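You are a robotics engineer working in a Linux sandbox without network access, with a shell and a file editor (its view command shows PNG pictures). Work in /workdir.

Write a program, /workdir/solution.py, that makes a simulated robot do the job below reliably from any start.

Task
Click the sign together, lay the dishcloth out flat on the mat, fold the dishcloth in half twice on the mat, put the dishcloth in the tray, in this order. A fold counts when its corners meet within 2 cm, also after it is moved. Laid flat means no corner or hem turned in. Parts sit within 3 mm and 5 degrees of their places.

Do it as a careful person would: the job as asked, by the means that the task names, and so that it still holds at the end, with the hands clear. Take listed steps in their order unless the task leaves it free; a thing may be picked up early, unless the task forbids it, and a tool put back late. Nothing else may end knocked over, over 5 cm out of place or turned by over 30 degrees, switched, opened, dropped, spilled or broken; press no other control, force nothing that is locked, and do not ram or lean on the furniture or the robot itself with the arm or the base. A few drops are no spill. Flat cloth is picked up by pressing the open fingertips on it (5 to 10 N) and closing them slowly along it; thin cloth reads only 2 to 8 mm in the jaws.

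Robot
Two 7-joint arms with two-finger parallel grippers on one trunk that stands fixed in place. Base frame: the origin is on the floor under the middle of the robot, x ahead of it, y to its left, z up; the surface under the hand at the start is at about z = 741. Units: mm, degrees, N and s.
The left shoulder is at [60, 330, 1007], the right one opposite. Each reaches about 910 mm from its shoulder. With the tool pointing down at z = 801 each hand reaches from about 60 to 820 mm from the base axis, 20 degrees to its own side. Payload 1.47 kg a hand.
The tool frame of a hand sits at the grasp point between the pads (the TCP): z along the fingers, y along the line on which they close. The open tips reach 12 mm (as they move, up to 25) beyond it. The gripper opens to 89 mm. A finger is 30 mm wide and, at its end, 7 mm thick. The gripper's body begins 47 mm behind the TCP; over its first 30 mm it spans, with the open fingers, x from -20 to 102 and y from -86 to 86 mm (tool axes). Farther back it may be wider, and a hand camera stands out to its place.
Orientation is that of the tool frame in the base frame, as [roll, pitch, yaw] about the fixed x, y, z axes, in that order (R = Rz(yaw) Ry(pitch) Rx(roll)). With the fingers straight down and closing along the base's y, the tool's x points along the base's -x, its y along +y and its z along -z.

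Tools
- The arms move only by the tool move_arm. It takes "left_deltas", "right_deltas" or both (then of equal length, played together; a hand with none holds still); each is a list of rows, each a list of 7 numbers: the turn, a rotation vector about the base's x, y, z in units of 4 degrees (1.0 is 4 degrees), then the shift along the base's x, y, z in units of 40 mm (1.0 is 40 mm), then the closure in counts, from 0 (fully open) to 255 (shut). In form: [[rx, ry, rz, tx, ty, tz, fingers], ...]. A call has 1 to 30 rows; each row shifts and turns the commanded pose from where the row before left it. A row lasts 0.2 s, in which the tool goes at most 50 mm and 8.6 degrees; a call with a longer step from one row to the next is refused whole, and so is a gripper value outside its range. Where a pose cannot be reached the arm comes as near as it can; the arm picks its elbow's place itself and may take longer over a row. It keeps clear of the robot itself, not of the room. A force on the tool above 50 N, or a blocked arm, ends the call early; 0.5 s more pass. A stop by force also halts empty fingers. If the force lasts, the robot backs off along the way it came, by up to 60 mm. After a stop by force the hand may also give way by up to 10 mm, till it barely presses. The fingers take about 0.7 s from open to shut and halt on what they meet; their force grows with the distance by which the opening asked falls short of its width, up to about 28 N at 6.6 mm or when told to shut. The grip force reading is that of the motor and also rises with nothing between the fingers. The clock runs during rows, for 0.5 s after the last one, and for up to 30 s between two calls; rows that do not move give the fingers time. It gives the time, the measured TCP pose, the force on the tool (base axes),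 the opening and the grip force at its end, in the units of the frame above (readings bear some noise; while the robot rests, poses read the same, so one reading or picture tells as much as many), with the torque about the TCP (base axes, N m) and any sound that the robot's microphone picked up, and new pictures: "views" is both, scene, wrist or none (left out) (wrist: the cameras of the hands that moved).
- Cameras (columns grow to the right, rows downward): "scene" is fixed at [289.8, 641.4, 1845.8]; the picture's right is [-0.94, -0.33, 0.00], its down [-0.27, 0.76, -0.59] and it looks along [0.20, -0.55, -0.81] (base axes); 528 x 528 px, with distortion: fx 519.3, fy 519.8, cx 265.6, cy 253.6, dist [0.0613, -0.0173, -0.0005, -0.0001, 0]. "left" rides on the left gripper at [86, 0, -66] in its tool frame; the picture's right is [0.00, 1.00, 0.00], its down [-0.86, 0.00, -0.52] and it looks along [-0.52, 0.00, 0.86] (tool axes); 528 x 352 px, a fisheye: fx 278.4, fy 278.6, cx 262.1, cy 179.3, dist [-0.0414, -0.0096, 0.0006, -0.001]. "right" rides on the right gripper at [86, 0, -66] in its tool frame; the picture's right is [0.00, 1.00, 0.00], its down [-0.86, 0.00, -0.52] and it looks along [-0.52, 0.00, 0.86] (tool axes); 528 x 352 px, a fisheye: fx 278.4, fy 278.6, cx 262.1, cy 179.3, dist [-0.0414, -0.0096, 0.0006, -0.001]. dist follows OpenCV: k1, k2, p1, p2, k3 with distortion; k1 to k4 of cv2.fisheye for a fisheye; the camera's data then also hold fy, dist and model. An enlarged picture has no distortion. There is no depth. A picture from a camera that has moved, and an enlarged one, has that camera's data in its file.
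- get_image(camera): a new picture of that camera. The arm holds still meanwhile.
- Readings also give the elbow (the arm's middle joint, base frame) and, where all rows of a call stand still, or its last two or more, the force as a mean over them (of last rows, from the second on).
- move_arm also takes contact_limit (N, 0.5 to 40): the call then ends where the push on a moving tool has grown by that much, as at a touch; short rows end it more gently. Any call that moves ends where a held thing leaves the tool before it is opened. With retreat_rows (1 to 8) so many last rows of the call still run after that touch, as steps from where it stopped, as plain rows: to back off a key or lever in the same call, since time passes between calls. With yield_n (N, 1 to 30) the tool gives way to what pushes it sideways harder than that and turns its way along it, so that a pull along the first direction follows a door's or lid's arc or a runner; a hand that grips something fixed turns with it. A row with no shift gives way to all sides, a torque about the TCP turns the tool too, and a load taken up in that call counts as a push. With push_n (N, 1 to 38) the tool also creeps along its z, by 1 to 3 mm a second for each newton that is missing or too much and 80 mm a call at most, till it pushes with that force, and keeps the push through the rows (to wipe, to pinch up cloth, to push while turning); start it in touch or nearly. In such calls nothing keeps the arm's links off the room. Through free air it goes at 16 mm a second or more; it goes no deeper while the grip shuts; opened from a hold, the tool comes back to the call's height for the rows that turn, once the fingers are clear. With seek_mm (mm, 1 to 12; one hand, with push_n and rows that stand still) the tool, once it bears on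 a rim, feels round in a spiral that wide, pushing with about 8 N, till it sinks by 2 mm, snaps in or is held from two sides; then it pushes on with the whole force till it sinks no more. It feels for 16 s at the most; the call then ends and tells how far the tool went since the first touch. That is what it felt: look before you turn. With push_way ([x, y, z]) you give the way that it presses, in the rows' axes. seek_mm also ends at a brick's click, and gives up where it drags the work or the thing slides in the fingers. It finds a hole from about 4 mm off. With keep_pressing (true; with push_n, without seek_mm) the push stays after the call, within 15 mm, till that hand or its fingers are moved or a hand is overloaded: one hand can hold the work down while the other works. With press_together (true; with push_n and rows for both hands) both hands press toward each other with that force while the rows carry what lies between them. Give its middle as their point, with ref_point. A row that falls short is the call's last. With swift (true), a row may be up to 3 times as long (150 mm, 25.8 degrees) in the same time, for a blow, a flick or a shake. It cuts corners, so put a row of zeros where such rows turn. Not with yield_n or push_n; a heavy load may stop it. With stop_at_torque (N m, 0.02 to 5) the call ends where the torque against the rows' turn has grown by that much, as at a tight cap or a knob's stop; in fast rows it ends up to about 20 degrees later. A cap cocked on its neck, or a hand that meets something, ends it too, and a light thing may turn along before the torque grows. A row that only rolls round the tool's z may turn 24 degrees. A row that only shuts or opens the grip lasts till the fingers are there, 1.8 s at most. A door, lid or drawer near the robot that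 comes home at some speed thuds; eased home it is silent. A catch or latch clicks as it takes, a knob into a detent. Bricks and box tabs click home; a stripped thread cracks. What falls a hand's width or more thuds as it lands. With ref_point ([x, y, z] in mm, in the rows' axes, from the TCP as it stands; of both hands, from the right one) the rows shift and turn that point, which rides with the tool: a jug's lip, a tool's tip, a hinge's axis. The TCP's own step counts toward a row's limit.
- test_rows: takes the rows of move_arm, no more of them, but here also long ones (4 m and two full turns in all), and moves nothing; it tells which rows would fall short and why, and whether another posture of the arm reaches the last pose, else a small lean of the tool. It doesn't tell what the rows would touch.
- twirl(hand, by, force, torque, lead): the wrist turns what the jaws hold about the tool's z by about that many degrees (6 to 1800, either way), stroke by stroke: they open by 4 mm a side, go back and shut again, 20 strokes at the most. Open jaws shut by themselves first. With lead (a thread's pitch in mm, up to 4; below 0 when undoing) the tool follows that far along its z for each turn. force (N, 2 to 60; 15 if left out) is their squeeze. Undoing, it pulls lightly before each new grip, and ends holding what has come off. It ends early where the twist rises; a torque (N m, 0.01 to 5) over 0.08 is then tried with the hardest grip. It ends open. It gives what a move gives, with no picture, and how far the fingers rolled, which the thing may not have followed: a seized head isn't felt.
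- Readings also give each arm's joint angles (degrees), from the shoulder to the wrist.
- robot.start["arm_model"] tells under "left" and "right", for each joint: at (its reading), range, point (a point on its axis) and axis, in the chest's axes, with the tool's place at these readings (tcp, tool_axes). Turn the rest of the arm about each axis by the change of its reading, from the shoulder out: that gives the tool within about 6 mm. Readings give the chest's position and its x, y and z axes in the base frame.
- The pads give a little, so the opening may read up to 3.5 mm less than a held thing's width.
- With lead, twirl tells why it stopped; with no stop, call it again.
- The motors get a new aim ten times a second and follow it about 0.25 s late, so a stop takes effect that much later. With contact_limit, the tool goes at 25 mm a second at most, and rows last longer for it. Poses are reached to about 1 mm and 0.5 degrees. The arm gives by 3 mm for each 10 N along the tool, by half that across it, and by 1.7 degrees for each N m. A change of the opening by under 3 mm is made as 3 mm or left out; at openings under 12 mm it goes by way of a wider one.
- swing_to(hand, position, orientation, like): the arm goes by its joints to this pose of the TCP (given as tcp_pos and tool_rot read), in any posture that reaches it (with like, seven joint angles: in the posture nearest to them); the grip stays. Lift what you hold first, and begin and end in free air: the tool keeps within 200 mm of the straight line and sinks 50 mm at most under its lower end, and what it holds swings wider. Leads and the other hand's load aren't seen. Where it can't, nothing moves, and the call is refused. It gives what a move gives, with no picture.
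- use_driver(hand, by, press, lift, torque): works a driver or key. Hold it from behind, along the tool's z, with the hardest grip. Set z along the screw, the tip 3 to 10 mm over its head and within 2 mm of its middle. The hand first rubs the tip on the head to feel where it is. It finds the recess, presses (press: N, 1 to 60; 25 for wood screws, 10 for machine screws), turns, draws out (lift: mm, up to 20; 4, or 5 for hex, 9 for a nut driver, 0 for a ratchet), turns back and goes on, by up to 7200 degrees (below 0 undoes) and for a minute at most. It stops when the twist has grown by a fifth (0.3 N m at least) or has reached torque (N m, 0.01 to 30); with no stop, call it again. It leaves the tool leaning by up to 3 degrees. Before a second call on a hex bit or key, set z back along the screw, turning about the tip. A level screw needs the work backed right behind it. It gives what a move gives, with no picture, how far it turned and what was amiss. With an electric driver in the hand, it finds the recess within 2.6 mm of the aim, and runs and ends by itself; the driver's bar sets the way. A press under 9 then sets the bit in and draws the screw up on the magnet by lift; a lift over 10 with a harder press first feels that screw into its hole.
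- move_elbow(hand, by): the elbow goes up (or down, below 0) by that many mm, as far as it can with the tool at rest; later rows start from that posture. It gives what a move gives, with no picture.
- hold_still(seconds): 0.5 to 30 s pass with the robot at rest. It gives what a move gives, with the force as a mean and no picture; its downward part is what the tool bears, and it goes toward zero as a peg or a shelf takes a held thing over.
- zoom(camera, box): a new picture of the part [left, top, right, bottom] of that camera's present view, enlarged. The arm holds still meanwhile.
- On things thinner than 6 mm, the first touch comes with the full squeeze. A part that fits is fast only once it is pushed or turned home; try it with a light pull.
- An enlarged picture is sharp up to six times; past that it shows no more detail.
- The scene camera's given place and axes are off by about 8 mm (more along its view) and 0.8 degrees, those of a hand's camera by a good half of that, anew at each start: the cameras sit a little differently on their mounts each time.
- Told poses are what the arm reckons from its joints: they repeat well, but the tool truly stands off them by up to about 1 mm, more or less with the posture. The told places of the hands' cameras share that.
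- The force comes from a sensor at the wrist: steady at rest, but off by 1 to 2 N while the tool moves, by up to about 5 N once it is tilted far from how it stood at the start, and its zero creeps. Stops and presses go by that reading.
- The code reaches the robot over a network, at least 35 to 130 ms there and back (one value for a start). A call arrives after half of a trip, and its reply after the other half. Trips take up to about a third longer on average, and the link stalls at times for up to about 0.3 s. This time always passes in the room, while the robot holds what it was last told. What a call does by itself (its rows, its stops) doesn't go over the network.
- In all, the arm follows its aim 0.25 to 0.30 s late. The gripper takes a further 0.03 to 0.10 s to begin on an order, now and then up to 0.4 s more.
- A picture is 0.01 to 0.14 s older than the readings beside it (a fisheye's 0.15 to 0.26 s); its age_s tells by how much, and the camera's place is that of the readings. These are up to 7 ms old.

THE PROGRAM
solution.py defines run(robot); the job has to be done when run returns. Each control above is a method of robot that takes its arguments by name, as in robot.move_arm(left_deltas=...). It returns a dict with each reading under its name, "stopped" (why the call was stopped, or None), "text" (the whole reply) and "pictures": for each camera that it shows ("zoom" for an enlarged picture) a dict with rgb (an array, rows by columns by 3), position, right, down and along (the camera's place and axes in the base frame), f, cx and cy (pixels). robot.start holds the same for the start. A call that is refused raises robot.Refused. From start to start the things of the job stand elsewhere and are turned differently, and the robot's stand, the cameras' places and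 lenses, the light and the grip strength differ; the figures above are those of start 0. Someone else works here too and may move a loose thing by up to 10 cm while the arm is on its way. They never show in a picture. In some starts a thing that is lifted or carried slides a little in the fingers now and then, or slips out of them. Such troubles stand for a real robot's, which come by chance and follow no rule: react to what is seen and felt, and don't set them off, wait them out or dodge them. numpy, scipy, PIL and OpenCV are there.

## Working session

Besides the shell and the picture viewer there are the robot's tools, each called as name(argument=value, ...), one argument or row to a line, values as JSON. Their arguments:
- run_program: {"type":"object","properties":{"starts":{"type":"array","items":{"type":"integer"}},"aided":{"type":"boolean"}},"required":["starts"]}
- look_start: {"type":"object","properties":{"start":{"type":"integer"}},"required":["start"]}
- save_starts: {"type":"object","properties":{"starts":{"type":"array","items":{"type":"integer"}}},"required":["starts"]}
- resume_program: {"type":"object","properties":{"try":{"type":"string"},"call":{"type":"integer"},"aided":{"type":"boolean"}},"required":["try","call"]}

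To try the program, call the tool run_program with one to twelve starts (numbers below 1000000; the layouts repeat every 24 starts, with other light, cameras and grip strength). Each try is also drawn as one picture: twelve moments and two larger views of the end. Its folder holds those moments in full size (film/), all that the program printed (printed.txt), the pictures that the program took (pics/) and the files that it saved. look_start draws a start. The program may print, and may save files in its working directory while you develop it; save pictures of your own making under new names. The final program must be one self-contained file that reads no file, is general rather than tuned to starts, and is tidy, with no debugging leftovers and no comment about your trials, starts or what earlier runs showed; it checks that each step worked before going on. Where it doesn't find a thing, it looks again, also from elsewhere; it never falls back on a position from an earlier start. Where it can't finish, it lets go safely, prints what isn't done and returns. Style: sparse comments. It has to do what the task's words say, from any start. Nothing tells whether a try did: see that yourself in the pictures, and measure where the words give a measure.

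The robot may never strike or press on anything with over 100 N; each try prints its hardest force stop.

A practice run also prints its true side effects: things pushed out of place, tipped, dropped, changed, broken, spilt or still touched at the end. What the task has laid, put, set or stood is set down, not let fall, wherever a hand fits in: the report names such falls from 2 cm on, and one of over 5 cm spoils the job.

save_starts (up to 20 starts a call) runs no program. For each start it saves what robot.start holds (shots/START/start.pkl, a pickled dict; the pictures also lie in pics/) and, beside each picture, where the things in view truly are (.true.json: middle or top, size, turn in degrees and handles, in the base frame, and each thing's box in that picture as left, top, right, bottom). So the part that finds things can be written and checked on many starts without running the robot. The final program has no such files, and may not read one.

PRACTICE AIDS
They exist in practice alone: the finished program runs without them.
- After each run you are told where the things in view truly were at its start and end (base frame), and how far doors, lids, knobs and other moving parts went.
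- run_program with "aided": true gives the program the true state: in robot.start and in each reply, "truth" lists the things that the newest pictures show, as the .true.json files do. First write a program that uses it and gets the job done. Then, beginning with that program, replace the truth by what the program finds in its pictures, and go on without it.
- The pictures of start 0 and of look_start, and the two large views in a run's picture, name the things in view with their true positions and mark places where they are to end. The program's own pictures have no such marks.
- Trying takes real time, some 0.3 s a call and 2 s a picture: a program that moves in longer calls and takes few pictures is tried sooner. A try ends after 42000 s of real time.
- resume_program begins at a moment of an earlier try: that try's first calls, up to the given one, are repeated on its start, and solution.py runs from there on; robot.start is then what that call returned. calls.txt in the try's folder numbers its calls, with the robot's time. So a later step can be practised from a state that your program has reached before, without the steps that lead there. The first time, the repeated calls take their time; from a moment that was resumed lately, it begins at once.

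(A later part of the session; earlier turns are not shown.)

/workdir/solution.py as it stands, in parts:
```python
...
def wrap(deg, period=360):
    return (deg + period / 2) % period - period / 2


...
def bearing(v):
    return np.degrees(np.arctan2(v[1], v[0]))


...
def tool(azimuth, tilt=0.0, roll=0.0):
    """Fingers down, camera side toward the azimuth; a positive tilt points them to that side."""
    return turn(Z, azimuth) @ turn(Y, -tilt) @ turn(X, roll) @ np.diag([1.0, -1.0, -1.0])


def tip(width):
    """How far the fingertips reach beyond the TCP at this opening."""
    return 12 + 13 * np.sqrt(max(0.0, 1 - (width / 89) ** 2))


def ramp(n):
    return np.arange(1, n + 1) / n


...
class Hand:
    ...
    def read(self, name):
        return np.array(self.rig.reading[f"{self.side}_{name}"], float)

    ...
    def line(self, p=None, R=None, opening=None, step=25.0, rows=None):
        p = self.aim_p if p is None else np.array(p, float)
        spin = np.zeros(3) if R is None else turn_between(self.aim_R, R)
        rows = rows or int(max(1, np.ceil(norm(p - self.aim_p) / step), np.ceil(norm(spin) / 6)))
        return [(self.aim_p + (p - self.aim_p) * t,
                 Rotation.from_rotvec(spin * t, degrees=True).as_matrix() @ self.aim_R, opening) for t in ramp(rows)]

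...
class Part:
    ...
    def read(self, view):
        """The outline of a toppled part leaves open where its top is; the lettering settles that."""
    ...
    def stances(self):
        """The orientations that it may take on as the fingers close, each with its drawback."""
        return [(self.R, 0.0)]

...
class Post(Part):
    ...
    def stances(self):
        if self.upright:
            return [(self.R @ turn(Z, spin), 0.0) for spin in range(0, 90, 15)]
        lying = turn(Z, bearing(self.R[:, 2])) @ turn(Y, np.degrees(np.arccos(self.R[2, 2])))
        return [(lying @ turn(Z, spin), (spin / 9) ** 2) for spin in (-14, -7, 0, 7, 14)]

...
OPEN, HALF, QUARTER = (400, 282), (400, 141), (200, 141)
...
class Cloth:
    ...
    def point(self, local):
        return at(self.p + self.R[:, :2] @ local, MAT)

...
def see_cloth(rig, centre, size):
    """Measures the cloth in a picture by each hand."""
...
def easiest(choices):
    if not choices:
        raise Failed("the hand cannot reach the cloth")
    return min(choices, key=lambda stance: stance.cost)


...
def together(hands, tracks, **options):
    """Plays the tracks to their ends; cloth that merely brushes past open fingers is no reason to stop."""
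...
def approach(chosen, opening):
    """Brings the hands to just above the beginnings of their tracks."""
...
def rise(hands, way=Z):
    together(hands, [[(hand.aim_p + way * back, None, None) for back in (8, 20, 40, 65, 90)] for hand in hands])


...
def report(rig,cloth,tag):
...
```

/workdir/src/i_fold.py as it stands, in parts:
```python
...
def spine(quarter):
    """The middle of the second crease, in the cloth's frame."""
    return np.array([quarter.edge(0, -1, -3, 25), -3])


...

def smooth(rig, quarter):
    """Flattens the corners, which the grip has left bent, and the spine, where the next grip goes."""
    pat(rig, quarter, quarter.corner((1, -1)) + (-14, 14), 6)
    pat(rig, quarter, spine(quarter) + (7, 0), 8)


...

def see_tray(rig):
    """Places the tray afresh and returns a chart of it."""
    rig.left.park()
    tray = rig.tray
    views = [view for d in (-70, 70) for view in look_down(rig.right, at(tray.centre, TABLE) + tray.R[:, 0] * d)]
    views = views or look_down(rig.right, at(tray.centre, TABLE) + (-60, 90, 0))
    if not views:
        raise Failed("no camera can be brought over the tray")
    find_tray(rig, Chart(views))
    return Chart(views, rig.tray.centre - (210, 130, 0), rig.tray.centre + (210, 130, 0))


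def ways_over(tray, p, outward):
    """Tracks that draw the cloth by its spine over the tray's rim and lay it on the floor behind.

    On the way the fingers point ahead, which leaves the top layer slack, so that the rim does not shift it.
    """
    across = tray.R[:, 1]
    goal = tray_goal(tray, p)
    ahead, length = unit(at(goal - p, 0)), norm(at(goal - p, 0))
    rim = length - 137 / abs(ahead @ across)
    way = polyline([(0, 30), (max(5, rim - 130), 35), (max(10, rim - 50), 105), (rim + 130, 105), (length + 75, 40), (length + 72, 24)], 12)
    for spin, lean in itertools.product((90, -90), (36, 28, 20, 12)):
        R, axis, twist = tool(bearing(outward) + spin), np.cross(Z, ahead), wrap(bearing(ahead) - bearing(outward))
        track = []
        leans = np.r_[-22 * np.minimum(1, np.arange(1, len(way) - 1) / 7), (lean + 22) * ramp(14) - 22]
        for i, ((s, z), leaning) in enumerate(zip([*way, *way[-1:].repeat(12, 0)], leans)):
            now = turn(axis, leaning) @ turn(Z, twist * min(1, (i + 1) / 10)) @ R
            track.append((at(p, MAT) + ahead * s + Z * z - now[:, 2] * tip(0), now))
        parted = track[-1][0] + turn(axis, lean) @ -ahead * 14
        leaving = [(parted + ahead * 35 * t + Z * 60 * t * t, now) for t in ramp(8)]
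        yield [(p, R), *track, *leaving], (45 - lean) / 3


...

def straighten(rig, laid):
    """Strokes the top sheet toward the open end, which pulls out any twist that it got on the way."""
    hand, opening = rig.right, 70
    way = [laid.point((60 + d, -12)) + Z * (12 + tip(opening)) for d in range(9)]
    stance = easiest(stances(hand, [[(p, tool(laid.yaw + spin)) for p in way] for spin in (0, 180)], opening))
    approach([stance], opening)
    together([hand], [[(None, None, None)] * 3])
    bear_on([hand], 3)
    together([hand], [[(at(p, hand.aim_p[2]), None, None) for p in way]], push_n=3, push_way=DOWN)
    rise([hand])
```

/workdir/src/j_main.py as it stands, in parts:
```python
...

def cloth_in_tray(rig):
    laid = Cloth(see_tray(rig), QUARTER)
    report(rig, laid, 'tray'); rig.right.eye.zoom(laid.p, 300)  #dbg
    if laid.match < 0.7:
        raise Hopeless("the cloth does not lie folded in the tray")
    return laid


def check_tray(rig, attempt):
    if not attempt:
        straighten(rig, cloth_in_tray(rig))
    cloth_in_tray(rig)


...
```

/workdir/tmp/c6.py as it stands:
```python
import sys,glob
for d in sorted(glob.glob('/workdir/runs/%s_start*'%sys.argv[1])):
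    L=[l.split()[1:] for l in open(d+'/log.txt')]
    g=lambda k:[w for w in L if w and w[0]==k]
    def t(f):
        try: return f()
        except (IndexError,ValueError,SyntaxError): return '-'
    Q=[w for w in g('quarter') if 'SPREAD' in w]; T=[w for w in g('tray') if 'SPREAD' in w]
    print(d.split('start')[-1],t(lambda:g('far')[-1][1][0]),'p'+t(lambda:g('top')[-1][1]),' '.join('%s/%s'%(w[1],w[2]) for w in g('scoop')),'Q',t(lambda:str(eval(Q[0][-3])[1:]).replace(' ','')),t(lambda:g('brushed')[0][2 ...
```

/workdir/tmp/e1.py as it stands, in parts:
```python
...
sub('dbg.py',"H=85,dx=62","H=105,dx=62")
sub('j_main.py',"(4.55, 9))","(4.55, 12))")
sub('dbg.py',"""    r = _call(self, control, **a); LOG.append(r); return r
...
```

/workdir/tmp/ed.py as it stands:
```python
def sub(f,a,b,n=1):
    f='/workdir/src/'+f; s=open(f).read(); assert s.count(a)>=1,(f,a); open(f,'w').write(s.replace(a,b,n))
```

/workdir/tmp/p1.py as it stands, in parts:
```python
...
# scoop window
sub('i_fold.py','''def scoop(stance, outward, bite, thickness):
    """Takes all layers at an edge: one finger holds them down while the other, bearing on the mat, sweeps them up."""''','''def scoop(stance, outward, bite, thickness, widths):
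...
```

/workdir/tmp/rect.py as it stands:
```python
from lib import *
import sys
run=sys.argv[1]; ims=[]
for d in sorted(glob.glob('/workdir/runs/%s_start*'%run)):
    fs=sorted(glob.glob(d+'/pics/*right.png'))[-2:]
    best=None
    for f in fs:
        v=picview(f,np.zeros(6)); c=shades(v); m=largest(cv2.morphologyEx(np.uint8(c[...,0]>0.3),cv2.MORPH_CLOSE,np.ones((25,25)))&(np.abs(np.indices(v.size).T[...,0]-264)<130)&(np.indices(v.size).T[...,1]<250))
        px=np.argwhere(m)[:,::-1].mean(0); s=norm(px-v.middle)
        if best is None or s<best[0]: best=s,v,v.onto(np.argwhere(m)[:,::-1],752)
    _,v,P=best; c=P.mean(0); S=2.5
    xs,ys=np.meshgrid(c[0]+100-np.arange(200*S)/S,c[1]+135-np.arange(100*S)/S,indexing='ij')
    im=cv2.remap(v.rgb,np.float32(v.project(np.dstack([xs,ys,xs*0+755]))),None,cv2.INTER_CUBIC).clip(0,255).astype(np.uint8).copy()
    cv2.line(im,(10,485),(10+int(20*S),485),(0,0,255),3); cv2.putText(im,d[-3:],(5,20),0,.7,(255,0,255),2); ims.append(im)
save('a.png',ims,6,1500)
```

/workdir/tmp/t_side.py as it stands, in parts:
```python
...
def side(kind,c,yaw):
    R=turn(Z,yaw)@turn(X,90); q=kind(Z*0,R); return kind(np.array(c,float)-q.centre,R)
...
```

View /workdir/tmp/a.png

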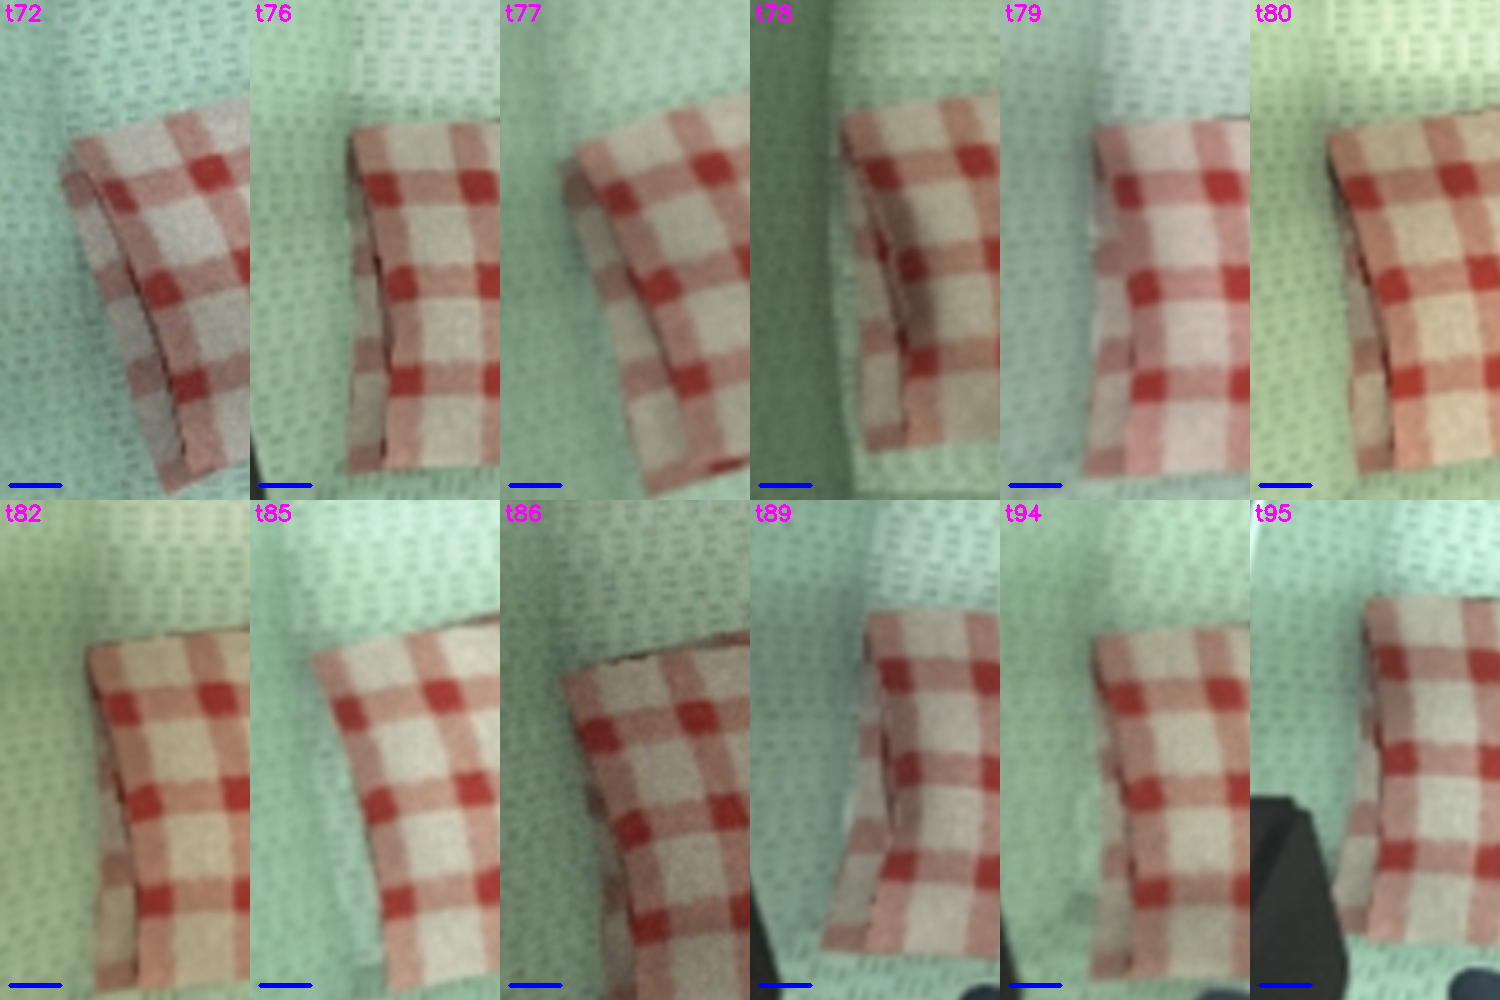

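run_program(
  starts=[72,76,77,80,82,86,94,95,74,75,83,91],
  aided=true,
)

```text
start 72: the program ran to its end; ended at 305 s after 171 calls; force stops 0; side effects: none; picture: runs/212_start72/film.png
truly, at the start (base frame, mm): card frame middle [678.0, -317.0, 769.0], turned -164.0 degrees; offer card middle [693.0, 149.0, 778.0], turned -87.0 degrees; header clip middle [689.0, 272.0, 755.0], turned 82.0 degrees; sign post middle [685.0, -209.0, 749.0], turned 176.0 degrees; sign post middle [670.0, -111.0, 749.0], turned 98.0 degrees; dishcloth middle [458.0, 253.0, 739.0], its own corners [[316.0, 462.0, 741.0], [273.0, 199.0, 674.0], [592.0, 52.0, 742.0], [691.0, 315.0, 741.0]], 100% lying open; mat top [490.0, -100.0, 741.0], turned -90.0 degrees; show tray top [545.0, -543.0, 744.0], turned -80.0 degrees
truly, at the end (base frame, mm): card frame middle [678.0, -317.0, 769.0], turned -164.0 degrees; offer card middle [693.0, 149.0, 778.0], turned -87.0 degrees; header clip middle [689.0, 272.0, 755.0], turned 82.0 degrees; sign post middle [685.0, -206.0, 749.0], turned 86.0 degrees; sign post middle [670.0, -111.0, 749.0], turned 98.0 degrees; dishcloth middle [560.0, -545.0, 751.0], its own corners [[590.0, -435.0, 758.0], [583.0, -433.0, 751.0], [585.0, -430.0, 750.0], [589.0, -435.0, 745.0]], 27% lying open; mat top [490.0, -100.0, 741.0], turned -90.0 degrees; show tray top [545.0, -543.0, 744.0], turned -80.0 degrees; tray middle [545.0, -543.0, 771.0], turned -80.0 degrees

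start 76: the program ran to its end; ended at 339 s after 188 calls; force stops 0; side effects: none; picture: runs/212_start76/film.png
truly, at the start (base frame, mm): card frame middle [619.0, -209.0, 769.0], turned 18.0 degrees; offer card middle [644.0, 78.0, 778.0], turned -92.0 degrees; header clip middle [706.0, 148.0, 755.0], turned 96.0 degrees; sign post middle [659.0, -328.0, 749.0], turned 115.0 degrees; sign post middle [742.0, -320.0, 749.0], turned -153.0 degrees; dishcloth middle [402.0, 270.0, 739.0], its own corners [[249.0, 472.0, 741.0], [223.0, 204.0, 671.0], [547.0, 77.0, 742.0], [631.0, 345.0, 741.0]], 100% lying open; mat top [440.0, -150.0, 741.0], turned -90.0 degrees; show tray top [490.0, -585.0, 744.0], turned -92.0 degrees
truly, at the end (base frame, mm): card frame middle [619.0, -209.0, 769.0], turned 18.0 degrees; offer card middle [644.0, 78.0, 778.0], turned -92.0 degrees; header clip middle [706.0, 148.0, 755.0], turned 96.0 degrees; sign post middle [659.0, -328.0, 749.0], turned 115.0 degrees; sign post middle [742.0, -320.0, 749.0], turned -153.0 degrees; dishcloth middle [413.0, -585.0, 750.0], its own corners [[477.0, -490.0, 752.0], [473.0, -490.0, 748.0], [470.0, -483.0, 746.0], [472.0, -486.0, 745.0]], 27% lying open; mat top [440.0, -150.0, 741.0], turned -90.0 degrees; show tray top [490.0, -585.0, 744.0], turned -92.0 degrees; tray middle [490.0, -585.0, 771.0], turned -92.0 degrees

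start 77: the program ran to its end; ended at 303 s after 170 calls; force stops 0; side effects: none; picture: runs/212_start77/film.png
truly, at the start (base frame, mm): card frame middle [683.0, -55.0, 768.0], turned -178.0 degrees; offer card middle [697.0, 162.0, 778.0], turned -103.0 degrees; header clip middle [634.0, 251.0, 755.0], turned 95.0 degrees; sign post middle [738.0, -223.0, 749.0], turned 125.0 degrees; sign post middle [677.0, -166.0, 749.0], turned -86.0 degrees; dishcloth middle [400.0, 307.0, 739.0], its own corners [[221.0, 406.0, 675.0], [227.0, 132.0, 738.0], [622.0, 213.0, 741.0], [561.0, 488.0, 741.0]], 100% lying open; mat top [440.0, -50.0, 741.0], turned -90.0 degrees; show tray top [524.0, -487.0, 744.0], turned -81.0 degrees; sign foot middle [665.0, 50.0, 752.0], turned -90.0 degrees; card block middle [696.0, 162.0, 750.0], turned -103.0 degrees; tray middle [524.0, -487.0, 771.0], turned -81.0 degrees
truly, at the end (base frame, mm): card frame middle [683.0, -55.0, 768.0], turned -178.0 degrees; offer card middle [697.0, 162.0, 778.0], turned -103.0 degrees; header clip middle [634.0, 251.0, 755.0], turned 95.0 degrees; sign post middle [738.0, -223.0, 749.0], turned 125.0 degrees; sign post middle [677.0, -166.0, 749.0], turned -86.0 degrees; dishcloth middle [511.0, -493.0, 749.0], its own corners [[547.0, -385.0, 757.0], [541.0, -384.0, 751.0], [541.0, -377.0, 751.0], [545.0, -382.0, 745.0]], 27% lying open; mat top [440.0, -50.0, 741.0], turned -90.0 degrees; show tray top [524.0, -487.0, 744.0], turned -81.0 degrees; tray middle [524.0, -487.0, 771.0], turned -81.0 degrees

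start 80: the program ran to its end; ended at 375 s after 200 calls; force stops 0; side effects: none; picture: runs/212_start80/film.png
truly, at the start (base frame, mm): card frame middle [684.0, -127.0, 768.0], turned -114.0 degrees; offer card middle [679.0, 257.0, 778.0], turned -88.0 degrees; header clip middle [702.0, 403.0, 755.0], turned 6.0 degrees; sign post middle [610.0, 261.0, 749.0], turned -27.0 degrees; sign post middle [803.0, -183.0, 749.0], turned 130.0 degrees; dishcloth middle [409.0, 314.0, 740.0], its own corners [[273.0, 526.0, 741.0], [222.0, 265.0, 677.0], [545.0, 121.0, 742.0], [633.0, 347.0, 741.0]], 97% lying open; mat top [440.0, 0.0, 741.0], turned -90.0 degrees; show tray top [522.0, -421.0, 744.0], turned -87.0 degrees; card block middle [677.0, 256.0, 750.0], turned -88.0 degrees; sign foot middle [665.0, 100.0, 752.0], turned -90.0 degrees; tray middle [522.0, -421.0, 771.0], turned -87.0 degrees
truly, at the end (base frame, mm): card frame middle [684.0, -127.0, 768.0], turned -114.0 degrees; offer card middle [679.0, 257.0, 778.0], turned -88.0 degrees; header clip middle [702.0, 403.0, 755.0], turned 6.0 degrees; sign post middle [610.0, 261.0, 749.0], turned -27.0 degrees; sign post middle [803.0, -183.0, 749.0], turned 130.0 degrees; dishcloth middle [463.0, -423.0, 749.0], its own corners [[511.0, -317.0, 755.0], [506.0, -315.0, 750.0], [506.0, -316.0, 749.0], [511.0, -323.0, 745.0]], 27% lying open; mat top [440.0, 0.0, 741.0], turned -90.0 degrees; show tray top [522.0, -421.0, 744.0], turned -87.0 degrees; tray middle [522.0, -421.0, 771.0], turned -87.0 degrees

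start 82: the program ran to its end; ended at 327 s after 178 calls; force stops 0; side effects: none; picture: runs/212_start82/film.png
truly, at the start (base frame, mm): card frame middle [700.0, -240.0, 768.0], turned -79.0 degrees; offer card middle [743.0, 162.0, 778.0], turned -100.0 degrees; header clip middle [721.0, 269.0, 755.0], turned -3.0 degrees; sign post middle [676.0, -98.0, 750.0], turned -20.0 degrees; sign post middle [767.0, -70.0, 749.0], turned 109.0 degrees; dishcloth middle [461.0, 312.0, 740.0], its own corners [[267.0, 431.0, 698.0], [274.0, 153.0, 736.0], [673.0, 198.0, 741.0], [637.0, 477.0, 741.0]], 100% lying open; mat top [490.0, -50.0, 741.0], turned -90.0 degrees; show tray top [592.0, -472.0, 744.0], turned -91.0 degrees; sign foot middle [715.0, 50.0, 752.0], turned -90.0 degrees
truly, at the end (base frame, mm): card frame middle [700.0, -240.0, 768.0], turned -79.0 degrees; offer card middle [743.0, 162.0, 778.0], turned -100.0 degrees; header clip middle [721.0, 269.0, 755.0], turned -3.0 degrees; sign post middle [676.0, -98.0, 750.0], turned -20.0 degrees; sign post middle [767.0, -70.0, 749.0], turned 109.0 degrees; dishcloth middle [511.0, -470.0, 750.0], its own corners [[565.0, -372.0, 760.0], [561.0, -369.0, 749.0], [567.0, -367.0, 747.0], [570.0, -371.0, 745.0]], 26% lying open; mat top [490.0, -50.0, 741.0], turned -90.0 degrees; show tray top [592.0, -472.0, 744.0], turned -91.0 degrees; tray middle [592.0, -472.0, 771.0], turned -91.0 degrees

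start 86: the program ran to its end; ended at 338 s after 190 calls; force stops 0; side effects: none; picture: runs/212_start86/film.png
truly, at the start (base frame, mm): card frame middle [751.0, -263.0, 768.0], turned -141.0 degrees; offer card middle [763.0, 161.0, 778.0], turned -71.0 degrees; header clip middle [779.0, 326.0, 755.0], turned -79.0 degrees; sign post middle [690.0, 205.0, 749.0], turned -34.0 degrees; sign post middle [721.0, -60.0, 749.0], turned 54.0 degrees; dishcloth middle [510.0, 308.0, 739.0], its own corners [[378.0, 523.0, 741.0], [322.0, 264.0, 675.0], [637.0, 106.0, 742.0], [741.0, 358.0, 741.0]], 100% lying open; mat top [540.0, -50.0, 741.0], turned -90.0 degrees; show tray top [629.0, -493.0, 744.0], turned -84.0 degrees
truly, at the end (base frame, mm): card frame middle [751.0, -263.0, 768.0], turned -141.0 degrees; offer card middle [763.0, 161.0, 778.0], turned -71.0 degrees; header clip middle [781.0, 326.0, 755.0], turned -81.0 degrees; sign post middle [692.0, 205.0, 749.0], turned -35.0 degrees; sign post middle [721.0, -60.0, 749.0], turned 54.0 degrees; dishcloth middle [547.0, -501.0, 751.0], its own corners [[590.0, -394.0, 758.0], [584.0, -393.0, 748.0], [584.0, -393.0, 746.0], [587.0, -397.0, 745.0]], 26% lying open; mat top [540.0, -50.0, 741.0], turned -90.0 degrees; show tray top [629.0, -493.0, 744.0], turned -84.0 degrees; tray middle [629.0, -493.0, 771.0], turned -84.0 degrees

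start 94: the program ran to its end; ended at 339 s after 181 calls; force stops 0; side effects: none; picture: runs/212_start94/film.png
truly, at the start (base frame, mm): card frame middle [702.0, -204.0, 768.0], turned -170.0 degrees; offer card middle [639.0, 302.0, 778.0], turned -62.0 degrees; header clip middle [679.0, 409.0, 755.0], turned 107.0 degrees; sign post middle [761.0, -99.0, 749.0], turned -139.0 degrees; sign post middle [645.0, -81.0, 749.0], turned -127.0 degrees; dishcloth middle [405.0, 338.0, 739.0], its own corners [[227.0, 515.0, 731.0], [223.0, 237.0, 686.0], [576.0, 168.0, 742.0], [620.0, 446.0, 741.0]], 100% lying open; mat top [440.0, 0.0, 741.0], turned -90.0 degrees; show tray top [540.0, -423.0, 744.0], turned -98.0 degrees; card block middle [637.0, 301.0, 750.0], turned -62.0 degrees; tray middle [540.0, -423.0, 771.0], turned -98.0 degrees; sign foot middle [665.0, 100.0, 752.0], turned -90.0 degrees
truly, at the end (base frame, mm): card frame middle [702.0, -204.0, 768.0], turned -170.0 degrees; offer card middle [639.0, 302.0, 778.0], turned -62.0 degrees; header clip middle [679.0, 409.0, 755.0], turned 107.0 degrees; sign post middle [761.0, -99.0, 749.0], turned -139.0 degrees; sign post middle [645.0, -81.0, 749.0], turned -127.0 degrees; dishcloth middle [460.0, -414.0, 751.0], its own corners [[514.0, -320.0, 760.0], [512.0, -315.0, 752.0], [520.0, -312.0, 752.0], [521.0, -317.0, 745.0]], 27% lying open; mat top [440.0, 0.0, 741.0], turned -90.0 degrees; show tray top [540.0, -423.0, 744.0], turned -98.0 degrees; tray middle [540.0, -423.0, 771.0], turned -98.0 degrees

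start 95: the program ran to its end; ended at 322 s after 175 calls; force stops 0; side effects: none; picture: runs/212_start95/film.png
truly, at the start (base frame, mm): card frame middle [769.0, -265.0, 768.0], turned -172.0 degrees; offer card middle [757.0, 193.0, 778.0], turned -61.0 degrees; header clip middle [639.0, 404.0, 755.0], turned -21.0 degrees; sign post middle [698.0, -104.0, 749.0], turned 169.0 degrees; sign post middle [768.0, 85.0, 749.0], turned 62.0 degrees; dishcloth middle [460.0, 263.0, 740.0], its own corners [[267.0, 393.0, 703.0], [269.0, 113.0, 731.0], [666.0, 141.0, 741.0], [633.0, 399.0, 772.0]], 100% lying open; mat top [490.0, -50.0, 741.0], turned -90.0 degrees; show tray top [537.0, -486.0, 744.0], turned -103.0 degrees; tray middle [537.0, -486.0, 771.0], turned -103.0 degrees; card block middle [756.0, 192.0, 750.0], turned -61.0 degrees; sign foot middle [715.0, 50.0, 752.0], turned -90.0 degrees
truly, at the end (base frame, mm): card frame middle [769.0, -265.0, 768.0], turned -172.0 degrees; offer card middle [757.0, 193.0, 778.0], turned -61.0 degrees; header clip middle [639.0, 404.0, 755.0], turned -21.0 degrees; sign post middle [698.0, -104.0, 749.0], turned 169.0 degrees; sign post middle [768.0, 85.0, 749.0], turned 62.0 degrees; dishcloth middle [460.0, -472.0, 750.0], its own corners [[534.0, -384.0, 757.0], [532.0, -385.0, 749.0], [535.0, -381.0, 747.0], [535.0, -385.0, 745.0]], 26% lying open; mat top [490.0, -50.0, 741.0], turned -90.0 degrees; show tray top [537.0, -486.0, 744.0], turned -103.0 degrees; tray middle [537.0, -486.0, 771.0], turned -103.0 degrees

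start 74: the program ran to its end; ended at 311 s after 170 calls; force stops 0; side effects: none; picture: runs/212_start74/film.png
truly, at the start (base frame, mm): card frame middle [746.0, -218.0, 768.0], turned 42.0 degrees; offer card middle [724.0, 163.0, 778.0], turned -62.0 degrees; header clip middle [749.0, 254.0, 755.0], turned -138.0 degrees; sign post middle [667.0, -189.0, 749.0], turned -68.0 degrees; dishcloth middle [449.0, 237.0, 739.0], its own corners [[273.0, 397.0, 711.0], [276.0, 119.0, 690.0], [634.0, 90.0, 742.0], [655.0, 361.0, 741.0]], 95% lying open; mat top [490.0, -100.0, 741.0], turned -90.0 degrees; show tray top [610.0, -449.0, 744.0], turned -94.0 degrees; card block middle [723.0, 162.0, 750.0], turned -62.0 degrees; sign foot middle [715.0, 0.0, 752.0], turned -90.0 degrees
truly, at the end (base frame, mm): card frame middle [746.0, -218.0, 768.0], turned 42.0 degrees; offer card middle [724.0, 163.0, 778.0], turned -62.0 degrees; header clip middle [749.0, 254.0, 755.0], turned -138.0 degrees; sign post middle [615.0, 199.0, 749.0], turned 124.0 degrees; sign post middle [667.0, -189.0, 749.0], turned -68.0 degrees; dishcloth middle [535.0, -448.0, 751.0], its own corners [[579.0, -347.0, 761.0], [577.0, -345.0, 749.0], [584.0, -342.0, 748.0], [587.0, -345.0, 745.0]], 26% lying open; mat top [490.0, -100.0, 741.0], turned -90.0 degrees; show tray top [610.0, -449.0, 744.0], turned -94.0 degrees; tray middle [610.0, -449.0, 771.0], turned -94.0 degrees

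start 75: the program ran to its end; ended at 340 s after 181 calls; force stops 0; side effects: none; picture: runs/212_start75/film.png
truly, at the start (base frame, mm): card frame middle [620.0, -316.0, 769.0], turned -156.0 degrees; offer card middle [679.0, 106.0, 778.0], turned -88.0 degrees; header clip middle [637.0, 122.0, 755.0], turned -90.0 degrees; sign post middle [657.0, -143.0, 749.0], turned 165.0 degrees; sign post middle [663.0, -226.0, 749.0], turned -94.0 degrees; dishcloth middle [408.0, 213.0, 740.0], its own corners [[218.0, 345.0, 702.0], [217.0, 64.0, 725.0], [614.0, 87.0, 741.0], [593.0, 368.0, 741.0]], 100% lying open; mat top [440.0, -150.0, 741.0], turned -90.0 degrees; show tray top [544.0, -545.0, 744.0], turned -101.0 degrees; card block middle [677.0, 106.0, 750.0], turned -88.0 degrees; sign foot middle [665.0, -50.0, 752.0], turned -90.0 degrees; leaflet middle [838.0, -18.0, 873.0], turned -98.0 degrees
truly, at the end (base frame, mm): card frame middle [620.0, -316.0, 769.0], turned -156.0 degrees; offer card middle [679.0, 106.0, 778.0], turned -88.0 degrees; header clip middle [637.0, 122.0, 755.0], turned -90.0 degrees; sign post middle [657.0, -143.0, 749.0], turned 165.0 degrees; sign post middle [663.0, -226.0, 749.0], turned -94.0 degrees; dishcloth middle [469.0, -527.0, 751.0], its own corners [[527.0, -429.0, 763.0], [523.0, -430.0, 759.0], [528.0, -429.0, 758.0], [531.0, -433.0, 753.0]], 26% lying open; mat top [440.0, -150.0, 741.0], turned -90.0 degrees; show tray top [544.0, -545.0, 744.0], turned -101.0 degrees; tray middle [544.0, -545.0, 771.0], turned -101.0 degrees

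start 83: the program ran to its end; ended at 354 s after 187 calls; force stops 0; side effects: none; picture: runs/212_start83/film.png
truly, at the start (base frame, mm): card frame middle [715.0, -44.0, 768.0], turned 104.0 degrees; offer card middle [625.0, 317.0, 778.0], turned -119.0 degrees; header clip middle [758.0, 407.0, 755.0], turned -20.0 degrees; sign post middle [694.0, -169.0, 749.0], turned -71.0 degrees; sign post middle [615.0, 53.0, 750.0], turned -17.0 degrees; dishcloth middle [400.0, 460.0, 739.0], its own corners [[233.0, 651.0, 740.0], [225.0, 379.0, 673.0], [556.0, 276.0, 742.0], [623.0, 549.0, 741.0]], 99% lying open; mat top [440.0, 50.0, 741.0], turned -90.0 degrees; show tray top [565.0, -367.0, 744.0], turned -94.0 degrees; card block middle [623.0, 318.0, 750.0], turned -119.0 degrees; tray middle [565.0, -367.0, 771.0], turned -94.0 degrees; sign foot middle [665.0, 150.0, 752.0], turned -90.0 degrees
truly, at the end (base frame, mm): card frame middle [715.0, -44.0, 768.0], turned 104.0 degrees; offer card middle [625.0, 317.0, 778.0], turned -119.0 degrees; header clip middle [758.0, 407.0, 755.0], turned -20.0 degrees; sign post middle [694.0, -169.0, 749.0], turned -71.0 degrees; sign post middle [615.0, 53.0, 750.0], turned -17.0 degrees; dishcloth middle [490.0, -363.0, 750.0], its own corners [[537.0, -267.0, 766.0], [533.0, -259.0, 754.0], [540.0, -258.0, 753.0], [542.0, -260.0, 749.0]], 26% lying open; mat top [440.0, 50.0, 741.0], turned -90.0 degrees; show tray top [565.0, -367.0, 744.0], turned -94.0 degrees; tray middle [565.0, -367.0, 771.0], turned -94.0 degrees; stock carton middle [870.0, -470.0, 795.0], turned -90.0 degrees

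start 91: the program ran to its end; ended at 316 s after 180 calls; force stops 0; side effects: none; picture: runs/212_start91/film.png
truly, at the start (base frame, mm): card frame middle [669.0, -75.0, 768.0], turned -85.0 degrees; offer card middle [709.0, 313.0, 778.0], turned -87.0 degrees; header clip middle [718.0, 443.0, 755.0], turned -23.0 degrees; sign post middle [704.0, 47.0, 749.0], turned 46.0 degrees; sign post middle [780.0, -97.0, 749.0], turned -25.0 degrees; dishcloth middle [473.0, 459.0, 740.0], its own corners [[259.0, 562.0, 708.0], [298.0, 286.0, 741.0], [694.0, 361.0, 741.0], [638.0, 637.0, 741.0]], 100% lying open; mat top [490.0, 50.0, 741.0], turned -90.0 degrees; show tray top [551.0, -321.0, 744.0], turned -99.0 degrees; tray middle [551.0, -321.0, 771.0], turned -99.0 degrees
truly, at the end (base frame, mm): card frame middle [669.0, -75.0, 768.0], turned -85.0 degrees; offer card middle [709.0, 313.0, 778.0], turned -87.0 degrees; header clip middle [718.0, 443.0, 755.0], turned -23.0 degrees; sign post middle [704.0, 47.0, 749.0], turned 46.0 degrees; sign post middle [780.0, -97.0, 749.0], turned -25.0 degrees; dishcloth middle [470.0, -310.0, 751.0], its own corners [[533.0, -213.0, 756.0], [532.0, -214.0, 749.0], [530.0, -212.0, 748.0], [533.0, -217.0, 745.0]], 26% lying open; mat top [490.0, 50.0, 741.0], turned -90.0 degrees; show tray top [551.0, -321.0, 744.0], turned -99.0 degrees; tray middle [551.0, -321.0, 771.0], turned -99.0 degrees
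```

```bash
cd /workdir; python3 tmp/c6.py 212; cd tmp; python3 rect.py 212
```

```text
72 r p0 8.5/6.5 3.7/3.1 Q [[4,3,0],[12,-3,14]] y198 N [[5,3,1],[13,-4,14]] y206 [[1,-4,-2],[5,3,1],[7,-2,9]] 13 S [[-1,-3,-2],[3,1,0],[0,-7,9]] T [[-2,-6,-5],[3,-2,1],[-3,-6,8]] 13 13 w 144.9
74 r p60 6.4/5.3 3.7/3.7 Q [[2,6,1],[5,2,15]] y211 N [[3,6,1],[6,2,14]] y217 [[-1,-4,-1],[2,6,1],[0,0,13]] 15 S [[-1,-4,-1],[2,4,1],[0,-2,13]] T [[-2,-4,-3],[7,-1,1],[6,-4,13]] 18 18 w 135.1
75 r p36 7.9/6.3 4.3/4.0 Q [[2,2,2],[8,10,12]] y186 N [[2,2,2],[8,9,12]] y195 [[0,-4,-1],[2,2,1],[-1,3,12]] 15 S [[-1,-4,-1],[2,2,1],[-1,2,12]] T [[-3,-4,-5],[5,-1,1],[1,0,5]] 11 11 w 137.0
76 r p4 6.3/4.3 3.6/3.3 Q [[-4,-5,0],[2,2,5]] y176 N [[-3,-4,0],[3,2,5]] y181 [[1,-2,-2],[-3,-4,0],[-3,-2,3]] 6 S [[0,-1,-2],[-4,-3,0],[-6,-5,3]] T [[-2,-3,-1],[-3,-7,2],[-7,-7,6]] 12 12 w 147.3
77 r p0 7.1/6.5 3.1/2.7 Q [[0,0,2],[2,-4,10]] y195 N [[0,0,2],[2,-5,11]] y204 [[-1,-7,-1],[0,0,2],[2,-3,10]] 12 S [[-1,-6,-1],[1,-4,2],[-2,-10,10]] T [[-2,-6,-6],[2,-7,0],[-3,-9,6]] 13 13 w 143.0
80 r p0 8.0/6.4 3.6/3.2 Q [[-1,1,2],[7,10,10]] y194 N [[-1,1,2],[8,10,10]] y201 [[1,-7,-1],[-1,2,2],[-5,3,7]] 14 S [[0,-7,-1],[-2,1,2],[-8,-1,7]] T [[-3,-8,-4],[0,1,1],[-5,-2,6]] 12 12 w 141.1
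82 r p2 6.0/5.7 3.9/3.6 Q [[0,6,1],[4,7,13]] y194 N [[1,6,1],[5,7,13]] y199 [[-2,-5,-1],[1,6,1],[-2,2,13]] 16 S [[-2,-5,-1],[2,1,1],[-1,-4,13]] T [[-3,-4,-2],[6,-1,2],[3,-5,13]] 16 16 w 132.2
83 l p8 6.5/5.6 4.3/4.0 Q [[2,4,1],[8,-5,20]] y219 N [[2,4,1],[8,-6,20]] y228 [[-2,-2,-1],[2,6,1],[4,1,12]] 14 S [[-1,-2,-1],[2,4,1],[4,-2,13]] T [[-2,-2,-4],[7,0,1],[5,-8,13]] 19 19 w 132.8
86 r p2 8.1/4.7 3.1/3.1 Q [[-2,5,1],[2,2,9]] y191 N [[-2,5,1],[2,2,9]] y192 [[-2,-4,-1],[-2,5,1],[-4,-1,8]] 10 S [[-1,-3,-1],[-2,4,1],[-5,-2,9]] T [[-2,-5,-1],[0,0,2],[-6,-3,12]] 14 14 w 133.6
91 l p59 6.5/5.7 4.6/4.2 Q [[0,5,1],[5,6,12]] y206 N [[1,5,1],[6,5,12]] y214 [[-2,-4,-1],[0,5,1],[0,2,10]] 13 S [[-2,-4,-1],[0,1,1],[-1,-1,11]] T [[-3,-5,-3],[-2,-2,1],[-3,-1,8]] 12 12 w 133.0
94 r p5 7.0/3.9 5.9/3.1 Q [[9,3,4],[16,-10,13]] y198 N [[8,2,1],[14,-10,12]] y203 [[1,-5,-2],[8,2,1],[12,-8,8]] 16 S [[1,-5,-2],[7,-2,1],[10,-12,8]] T [[-1,-5,-7],[8,-2,0],[7,-7,8]] 17 17 w 133.7
95 r p5 8.7/6.8 4.0/3.7 Q [[-3,0,2],[6,10,10]] y177 N [[-2,0,2],[6,8,10]] y187 [[0,-7,-1],[-3,0,2],[-3,2,8]] 13 S [[0,-6,-2],[-2,-2,0],[-4,-2,8]] T [[0,-4,-2],[3,-4,2],[1,-3,10]] 12 12 w 133.5
```

```bash
cd /workdir
cd tmp; python3 - <<'E'
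from ed import sub
s=open('../src/i_fold.py').read()
s=s[:s.index('\n\ndef straighten')]
open('../src/i_fold.py','w').write(s)
sub('i_fold.py','''    On the way the fingers point ahead, which leaves the top layer slack, so that the rim does not shift it.
''','''    On the way the fingers point ahead, which leaves the top layer slack, so that the rim does not shift it,
    and they are turned a little, which keeps that layer from swinging out over the open side.
''')
sub('i_fold.py',"wrap(bearing(ahead) - bearing(outward))\n","wrap(bearing(ahead) - bearing(outward)) + 8\n")
sub('i_fold.py','''def smooth(rig, quarter):''','''def tighten(rig, quarter):
    """Strokes the top layer lightly toward the open end, which takes up the slack that a poor grip leaves at the spine."""
    opening = 70
    way = [quarter.point((20 + 30 * t, -12)) + Z * (tip(opening) + 4.5 + 6 * t) for t in (0, *ramp(10))]
    tracks = [[(p + Z * 4, tool(quarter.yaw + spin)) for p in way] for spin in (0, 180)]
    hands = approach([easiest([stance for hand in rig.hands for stance in stances(hand, tracks, opening, marks=2)])], opening)
    together(hands, [hands[0].line(way[0], step=3) + [(p, None, None) for p in (way[0], *way)]])
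    rise(hands)


def smooth(rig, quarter):''')
sub('j_main.py','''    see_tray(rig)
    quarter = see_cloth(rig, place, QUARTER)
    report(rig, quarter, 'quarter'); rig''','''    see_tray(rig)
    if attempt:
        tighten(rig, see_cloth(rig, place, QUARTER))
    quarter = see_cloth(rig, place, QUARTER)
    report(rig, quarter, 'quarter'); rig''')
sub('j_main.py','''def cloth_in_tray(rig):''','''def check_tray(rig, attempt):''')
sub('j_main.py','''    return laid


def check_tray(rig, attempt):
    if not attempt:
        straighten(rig, cloth_in_tray(rig))
    cloth_in_tray(rig)
''','')
E
cd ..; cat fin.sh; ./fin.sh; diff solution.py tmp/final_197.py; cp solution.py tmp/final_213.py; rm -rf tmp/src_213; cp -r src tmp/src_213; grep -n "def is_neat" -A6 solution.py; grep -n "^def see_cloth" -A28 solution.py; df -h /workdir | tail -1
```

```text
#!/bin/bash
# final build: src without dbg lines, CFG inlined
cd /workdir; python3 - <<'P'
import glob,re
s=''.join(open(f).read() for f in sorted(glob.glob('src/[a-z]_*.py')))
s=''.join(l for l in s.splitlines(True) if not l.rstrip().endswith('#dbg'))
CFG=eval(re.search(r"CFG=(dict\(.*\))",open('src/dbg.py').read())[1])
s=re.sub(r"CFG\['(\w+)'\]",lambda m:repr(CFG[m[1]]),s)
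open('solution.py','w').write(s)
P
python3 -m pyflakes solution.py 2>/dev/null; grep -nE "dbg|CFG|report\(" solution.py
2480,2489d2479
< def tighten(rig, quarter):
<     """Strokes the top layer lightly toward the open end, which takes up the slack that a poor grip leaves at the spine."""
<     opening = 70
<     way = [quarter.point((20 + 30 * t, -12)) + Z * (tip(opening) + 4.5 + 6 * t) for t in (0, *ramp(10))]
<     tracks = [[(p + Z * 4, tool(quarter.yaw + spin)) for p in way] for spin in (0, 180)]
<     hands = approach([easiest([stance for hand in rig.hands for stance in stances(hand, tracks, opening, marks=2)])], opening)
<     together(hands, [hands[0].line(way[0], step=3) + [(p, None, None) for p in (way[0], *way)]])
<     rise(hands)
< 
< 
2513,2514c2503
<     On the way the fingers point ahead, which leaves the top layer slack, so that the rim does not shift it,
<     and they are turned a little, which keeps that layer from swinging out over the open side.
---
>     On the way the fingers point ahead, which leaves the top layer slack, so that the rim does not shift it.
2522c2511
<         R, axis, twist = tool(bearing(outward) + spin), np.cross(Z, ahead), wrap(bearing(ahead) - bearing(outward)) + 8
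---
>         R, axis, twist = tool(bearing(outward) + spin), np.cross(Z, ahead), wrap(bearing(ahead) - bearing(outward))
2547a2537,2548
> def straighten(rig, laid):
>     """Strokes the top sheet toward the open end, which pulls out any twist that it got on the way."""
>     hand, opening = rig.right, 70
>     way = [laid.point((60 + d, -12)) + Z * (12 + tip(opening)) for d in range(9)]
>     stance = easiest(stances(hand, [[(p, tool(laid.yaw + spin)) for p in way] for spin in (0, 180)], opening))
>     approach([stance], opening)
>     together([hand], [[(None, None, None)] * 3])
>     bear_on([hand], 3)
>     together([hand], [[(at(p, hand.aim_p[2]), None, None) for p in way]], push_n=3, push_way=DOWN)
>     rise([hand])
> 
> 
2580,2581d2580
<     if attempt:
<         tighten(rig, see_cloth(rig, place, QUARTER))
2591c2590
< def check_tray(rig, attempt):
---
> def cloth_in_tray(rig):
2594a2594,2600
>     return laid
> 
> 
> def check_tray(rig, attempt):
>     if not attempt:
>         straighten(rig, cloth_in_tray(rig))
>     cloth_in_tray(rig)
2060:    def is_neat(self, match=0.88):
2061-        return self.match > match and 0.9 < self.area / self.size.prod() < 1.15
2062-
2063-    def point(self, local):
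2064-        return at(self.p + self.R[:, :2] @ local, MAT)
2065-
2066-    def edge(self, axis, sign, place, reach=40):
2115:def see_cloth(rig, centre, size):
2116-    """Measures the cloth in a picture by each hand."""
2117-    views = []
2118-    for hand in rig.hands:
2119-        hand.other.park()
2120-        views += look_down(hand, centre + Y * hand.sign * size[0] / 5)
2121-    return Cloth(bare_chart(rig, views), size)
2122-
2123-
2124-# ---------------------------------------------------------------- laying the cloth out
2125-
2126-Stance = collections.namedtuple("Stance", "cost hand track posture bodies")
2127-
2128-
2129-def lead(R):
2130-    """The way back from a touch: straight up, or along the tool if that leans far."""
2131-    return np.where(R[..., 2:, 2] < -0.9, Z, -R[..., 2])
2132-
2133-
2134-def stances(hand, tracks, opening, drawbacks=0, marks=7, ignore=(), least=4):
2135-    """Those tracks of poses that the arm can follow, the easiest first."""
2136-    marks = np.linspace(0, len(tracks[0]) - 1, marks).astype(int)
2137-    p, R = (np.array([[track[i][k] for track in tracks] for i in marks]) for k in (0, 1))
2138-    first, worst = hand.chain.postures(p[0] + lead(R[0]) * 60, R[0])
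2139-    q, bodies = first, []
2140-    for pose in zip(p, R):
2141-        q, strain = hand.chain.solve(*pose, q, relax=6)
2142-        worst = np.maximum(worst, strain)
2143-        bodies.append(hand.body(q, opening))
/dev/vda        252G   11G   71G  14% /
```

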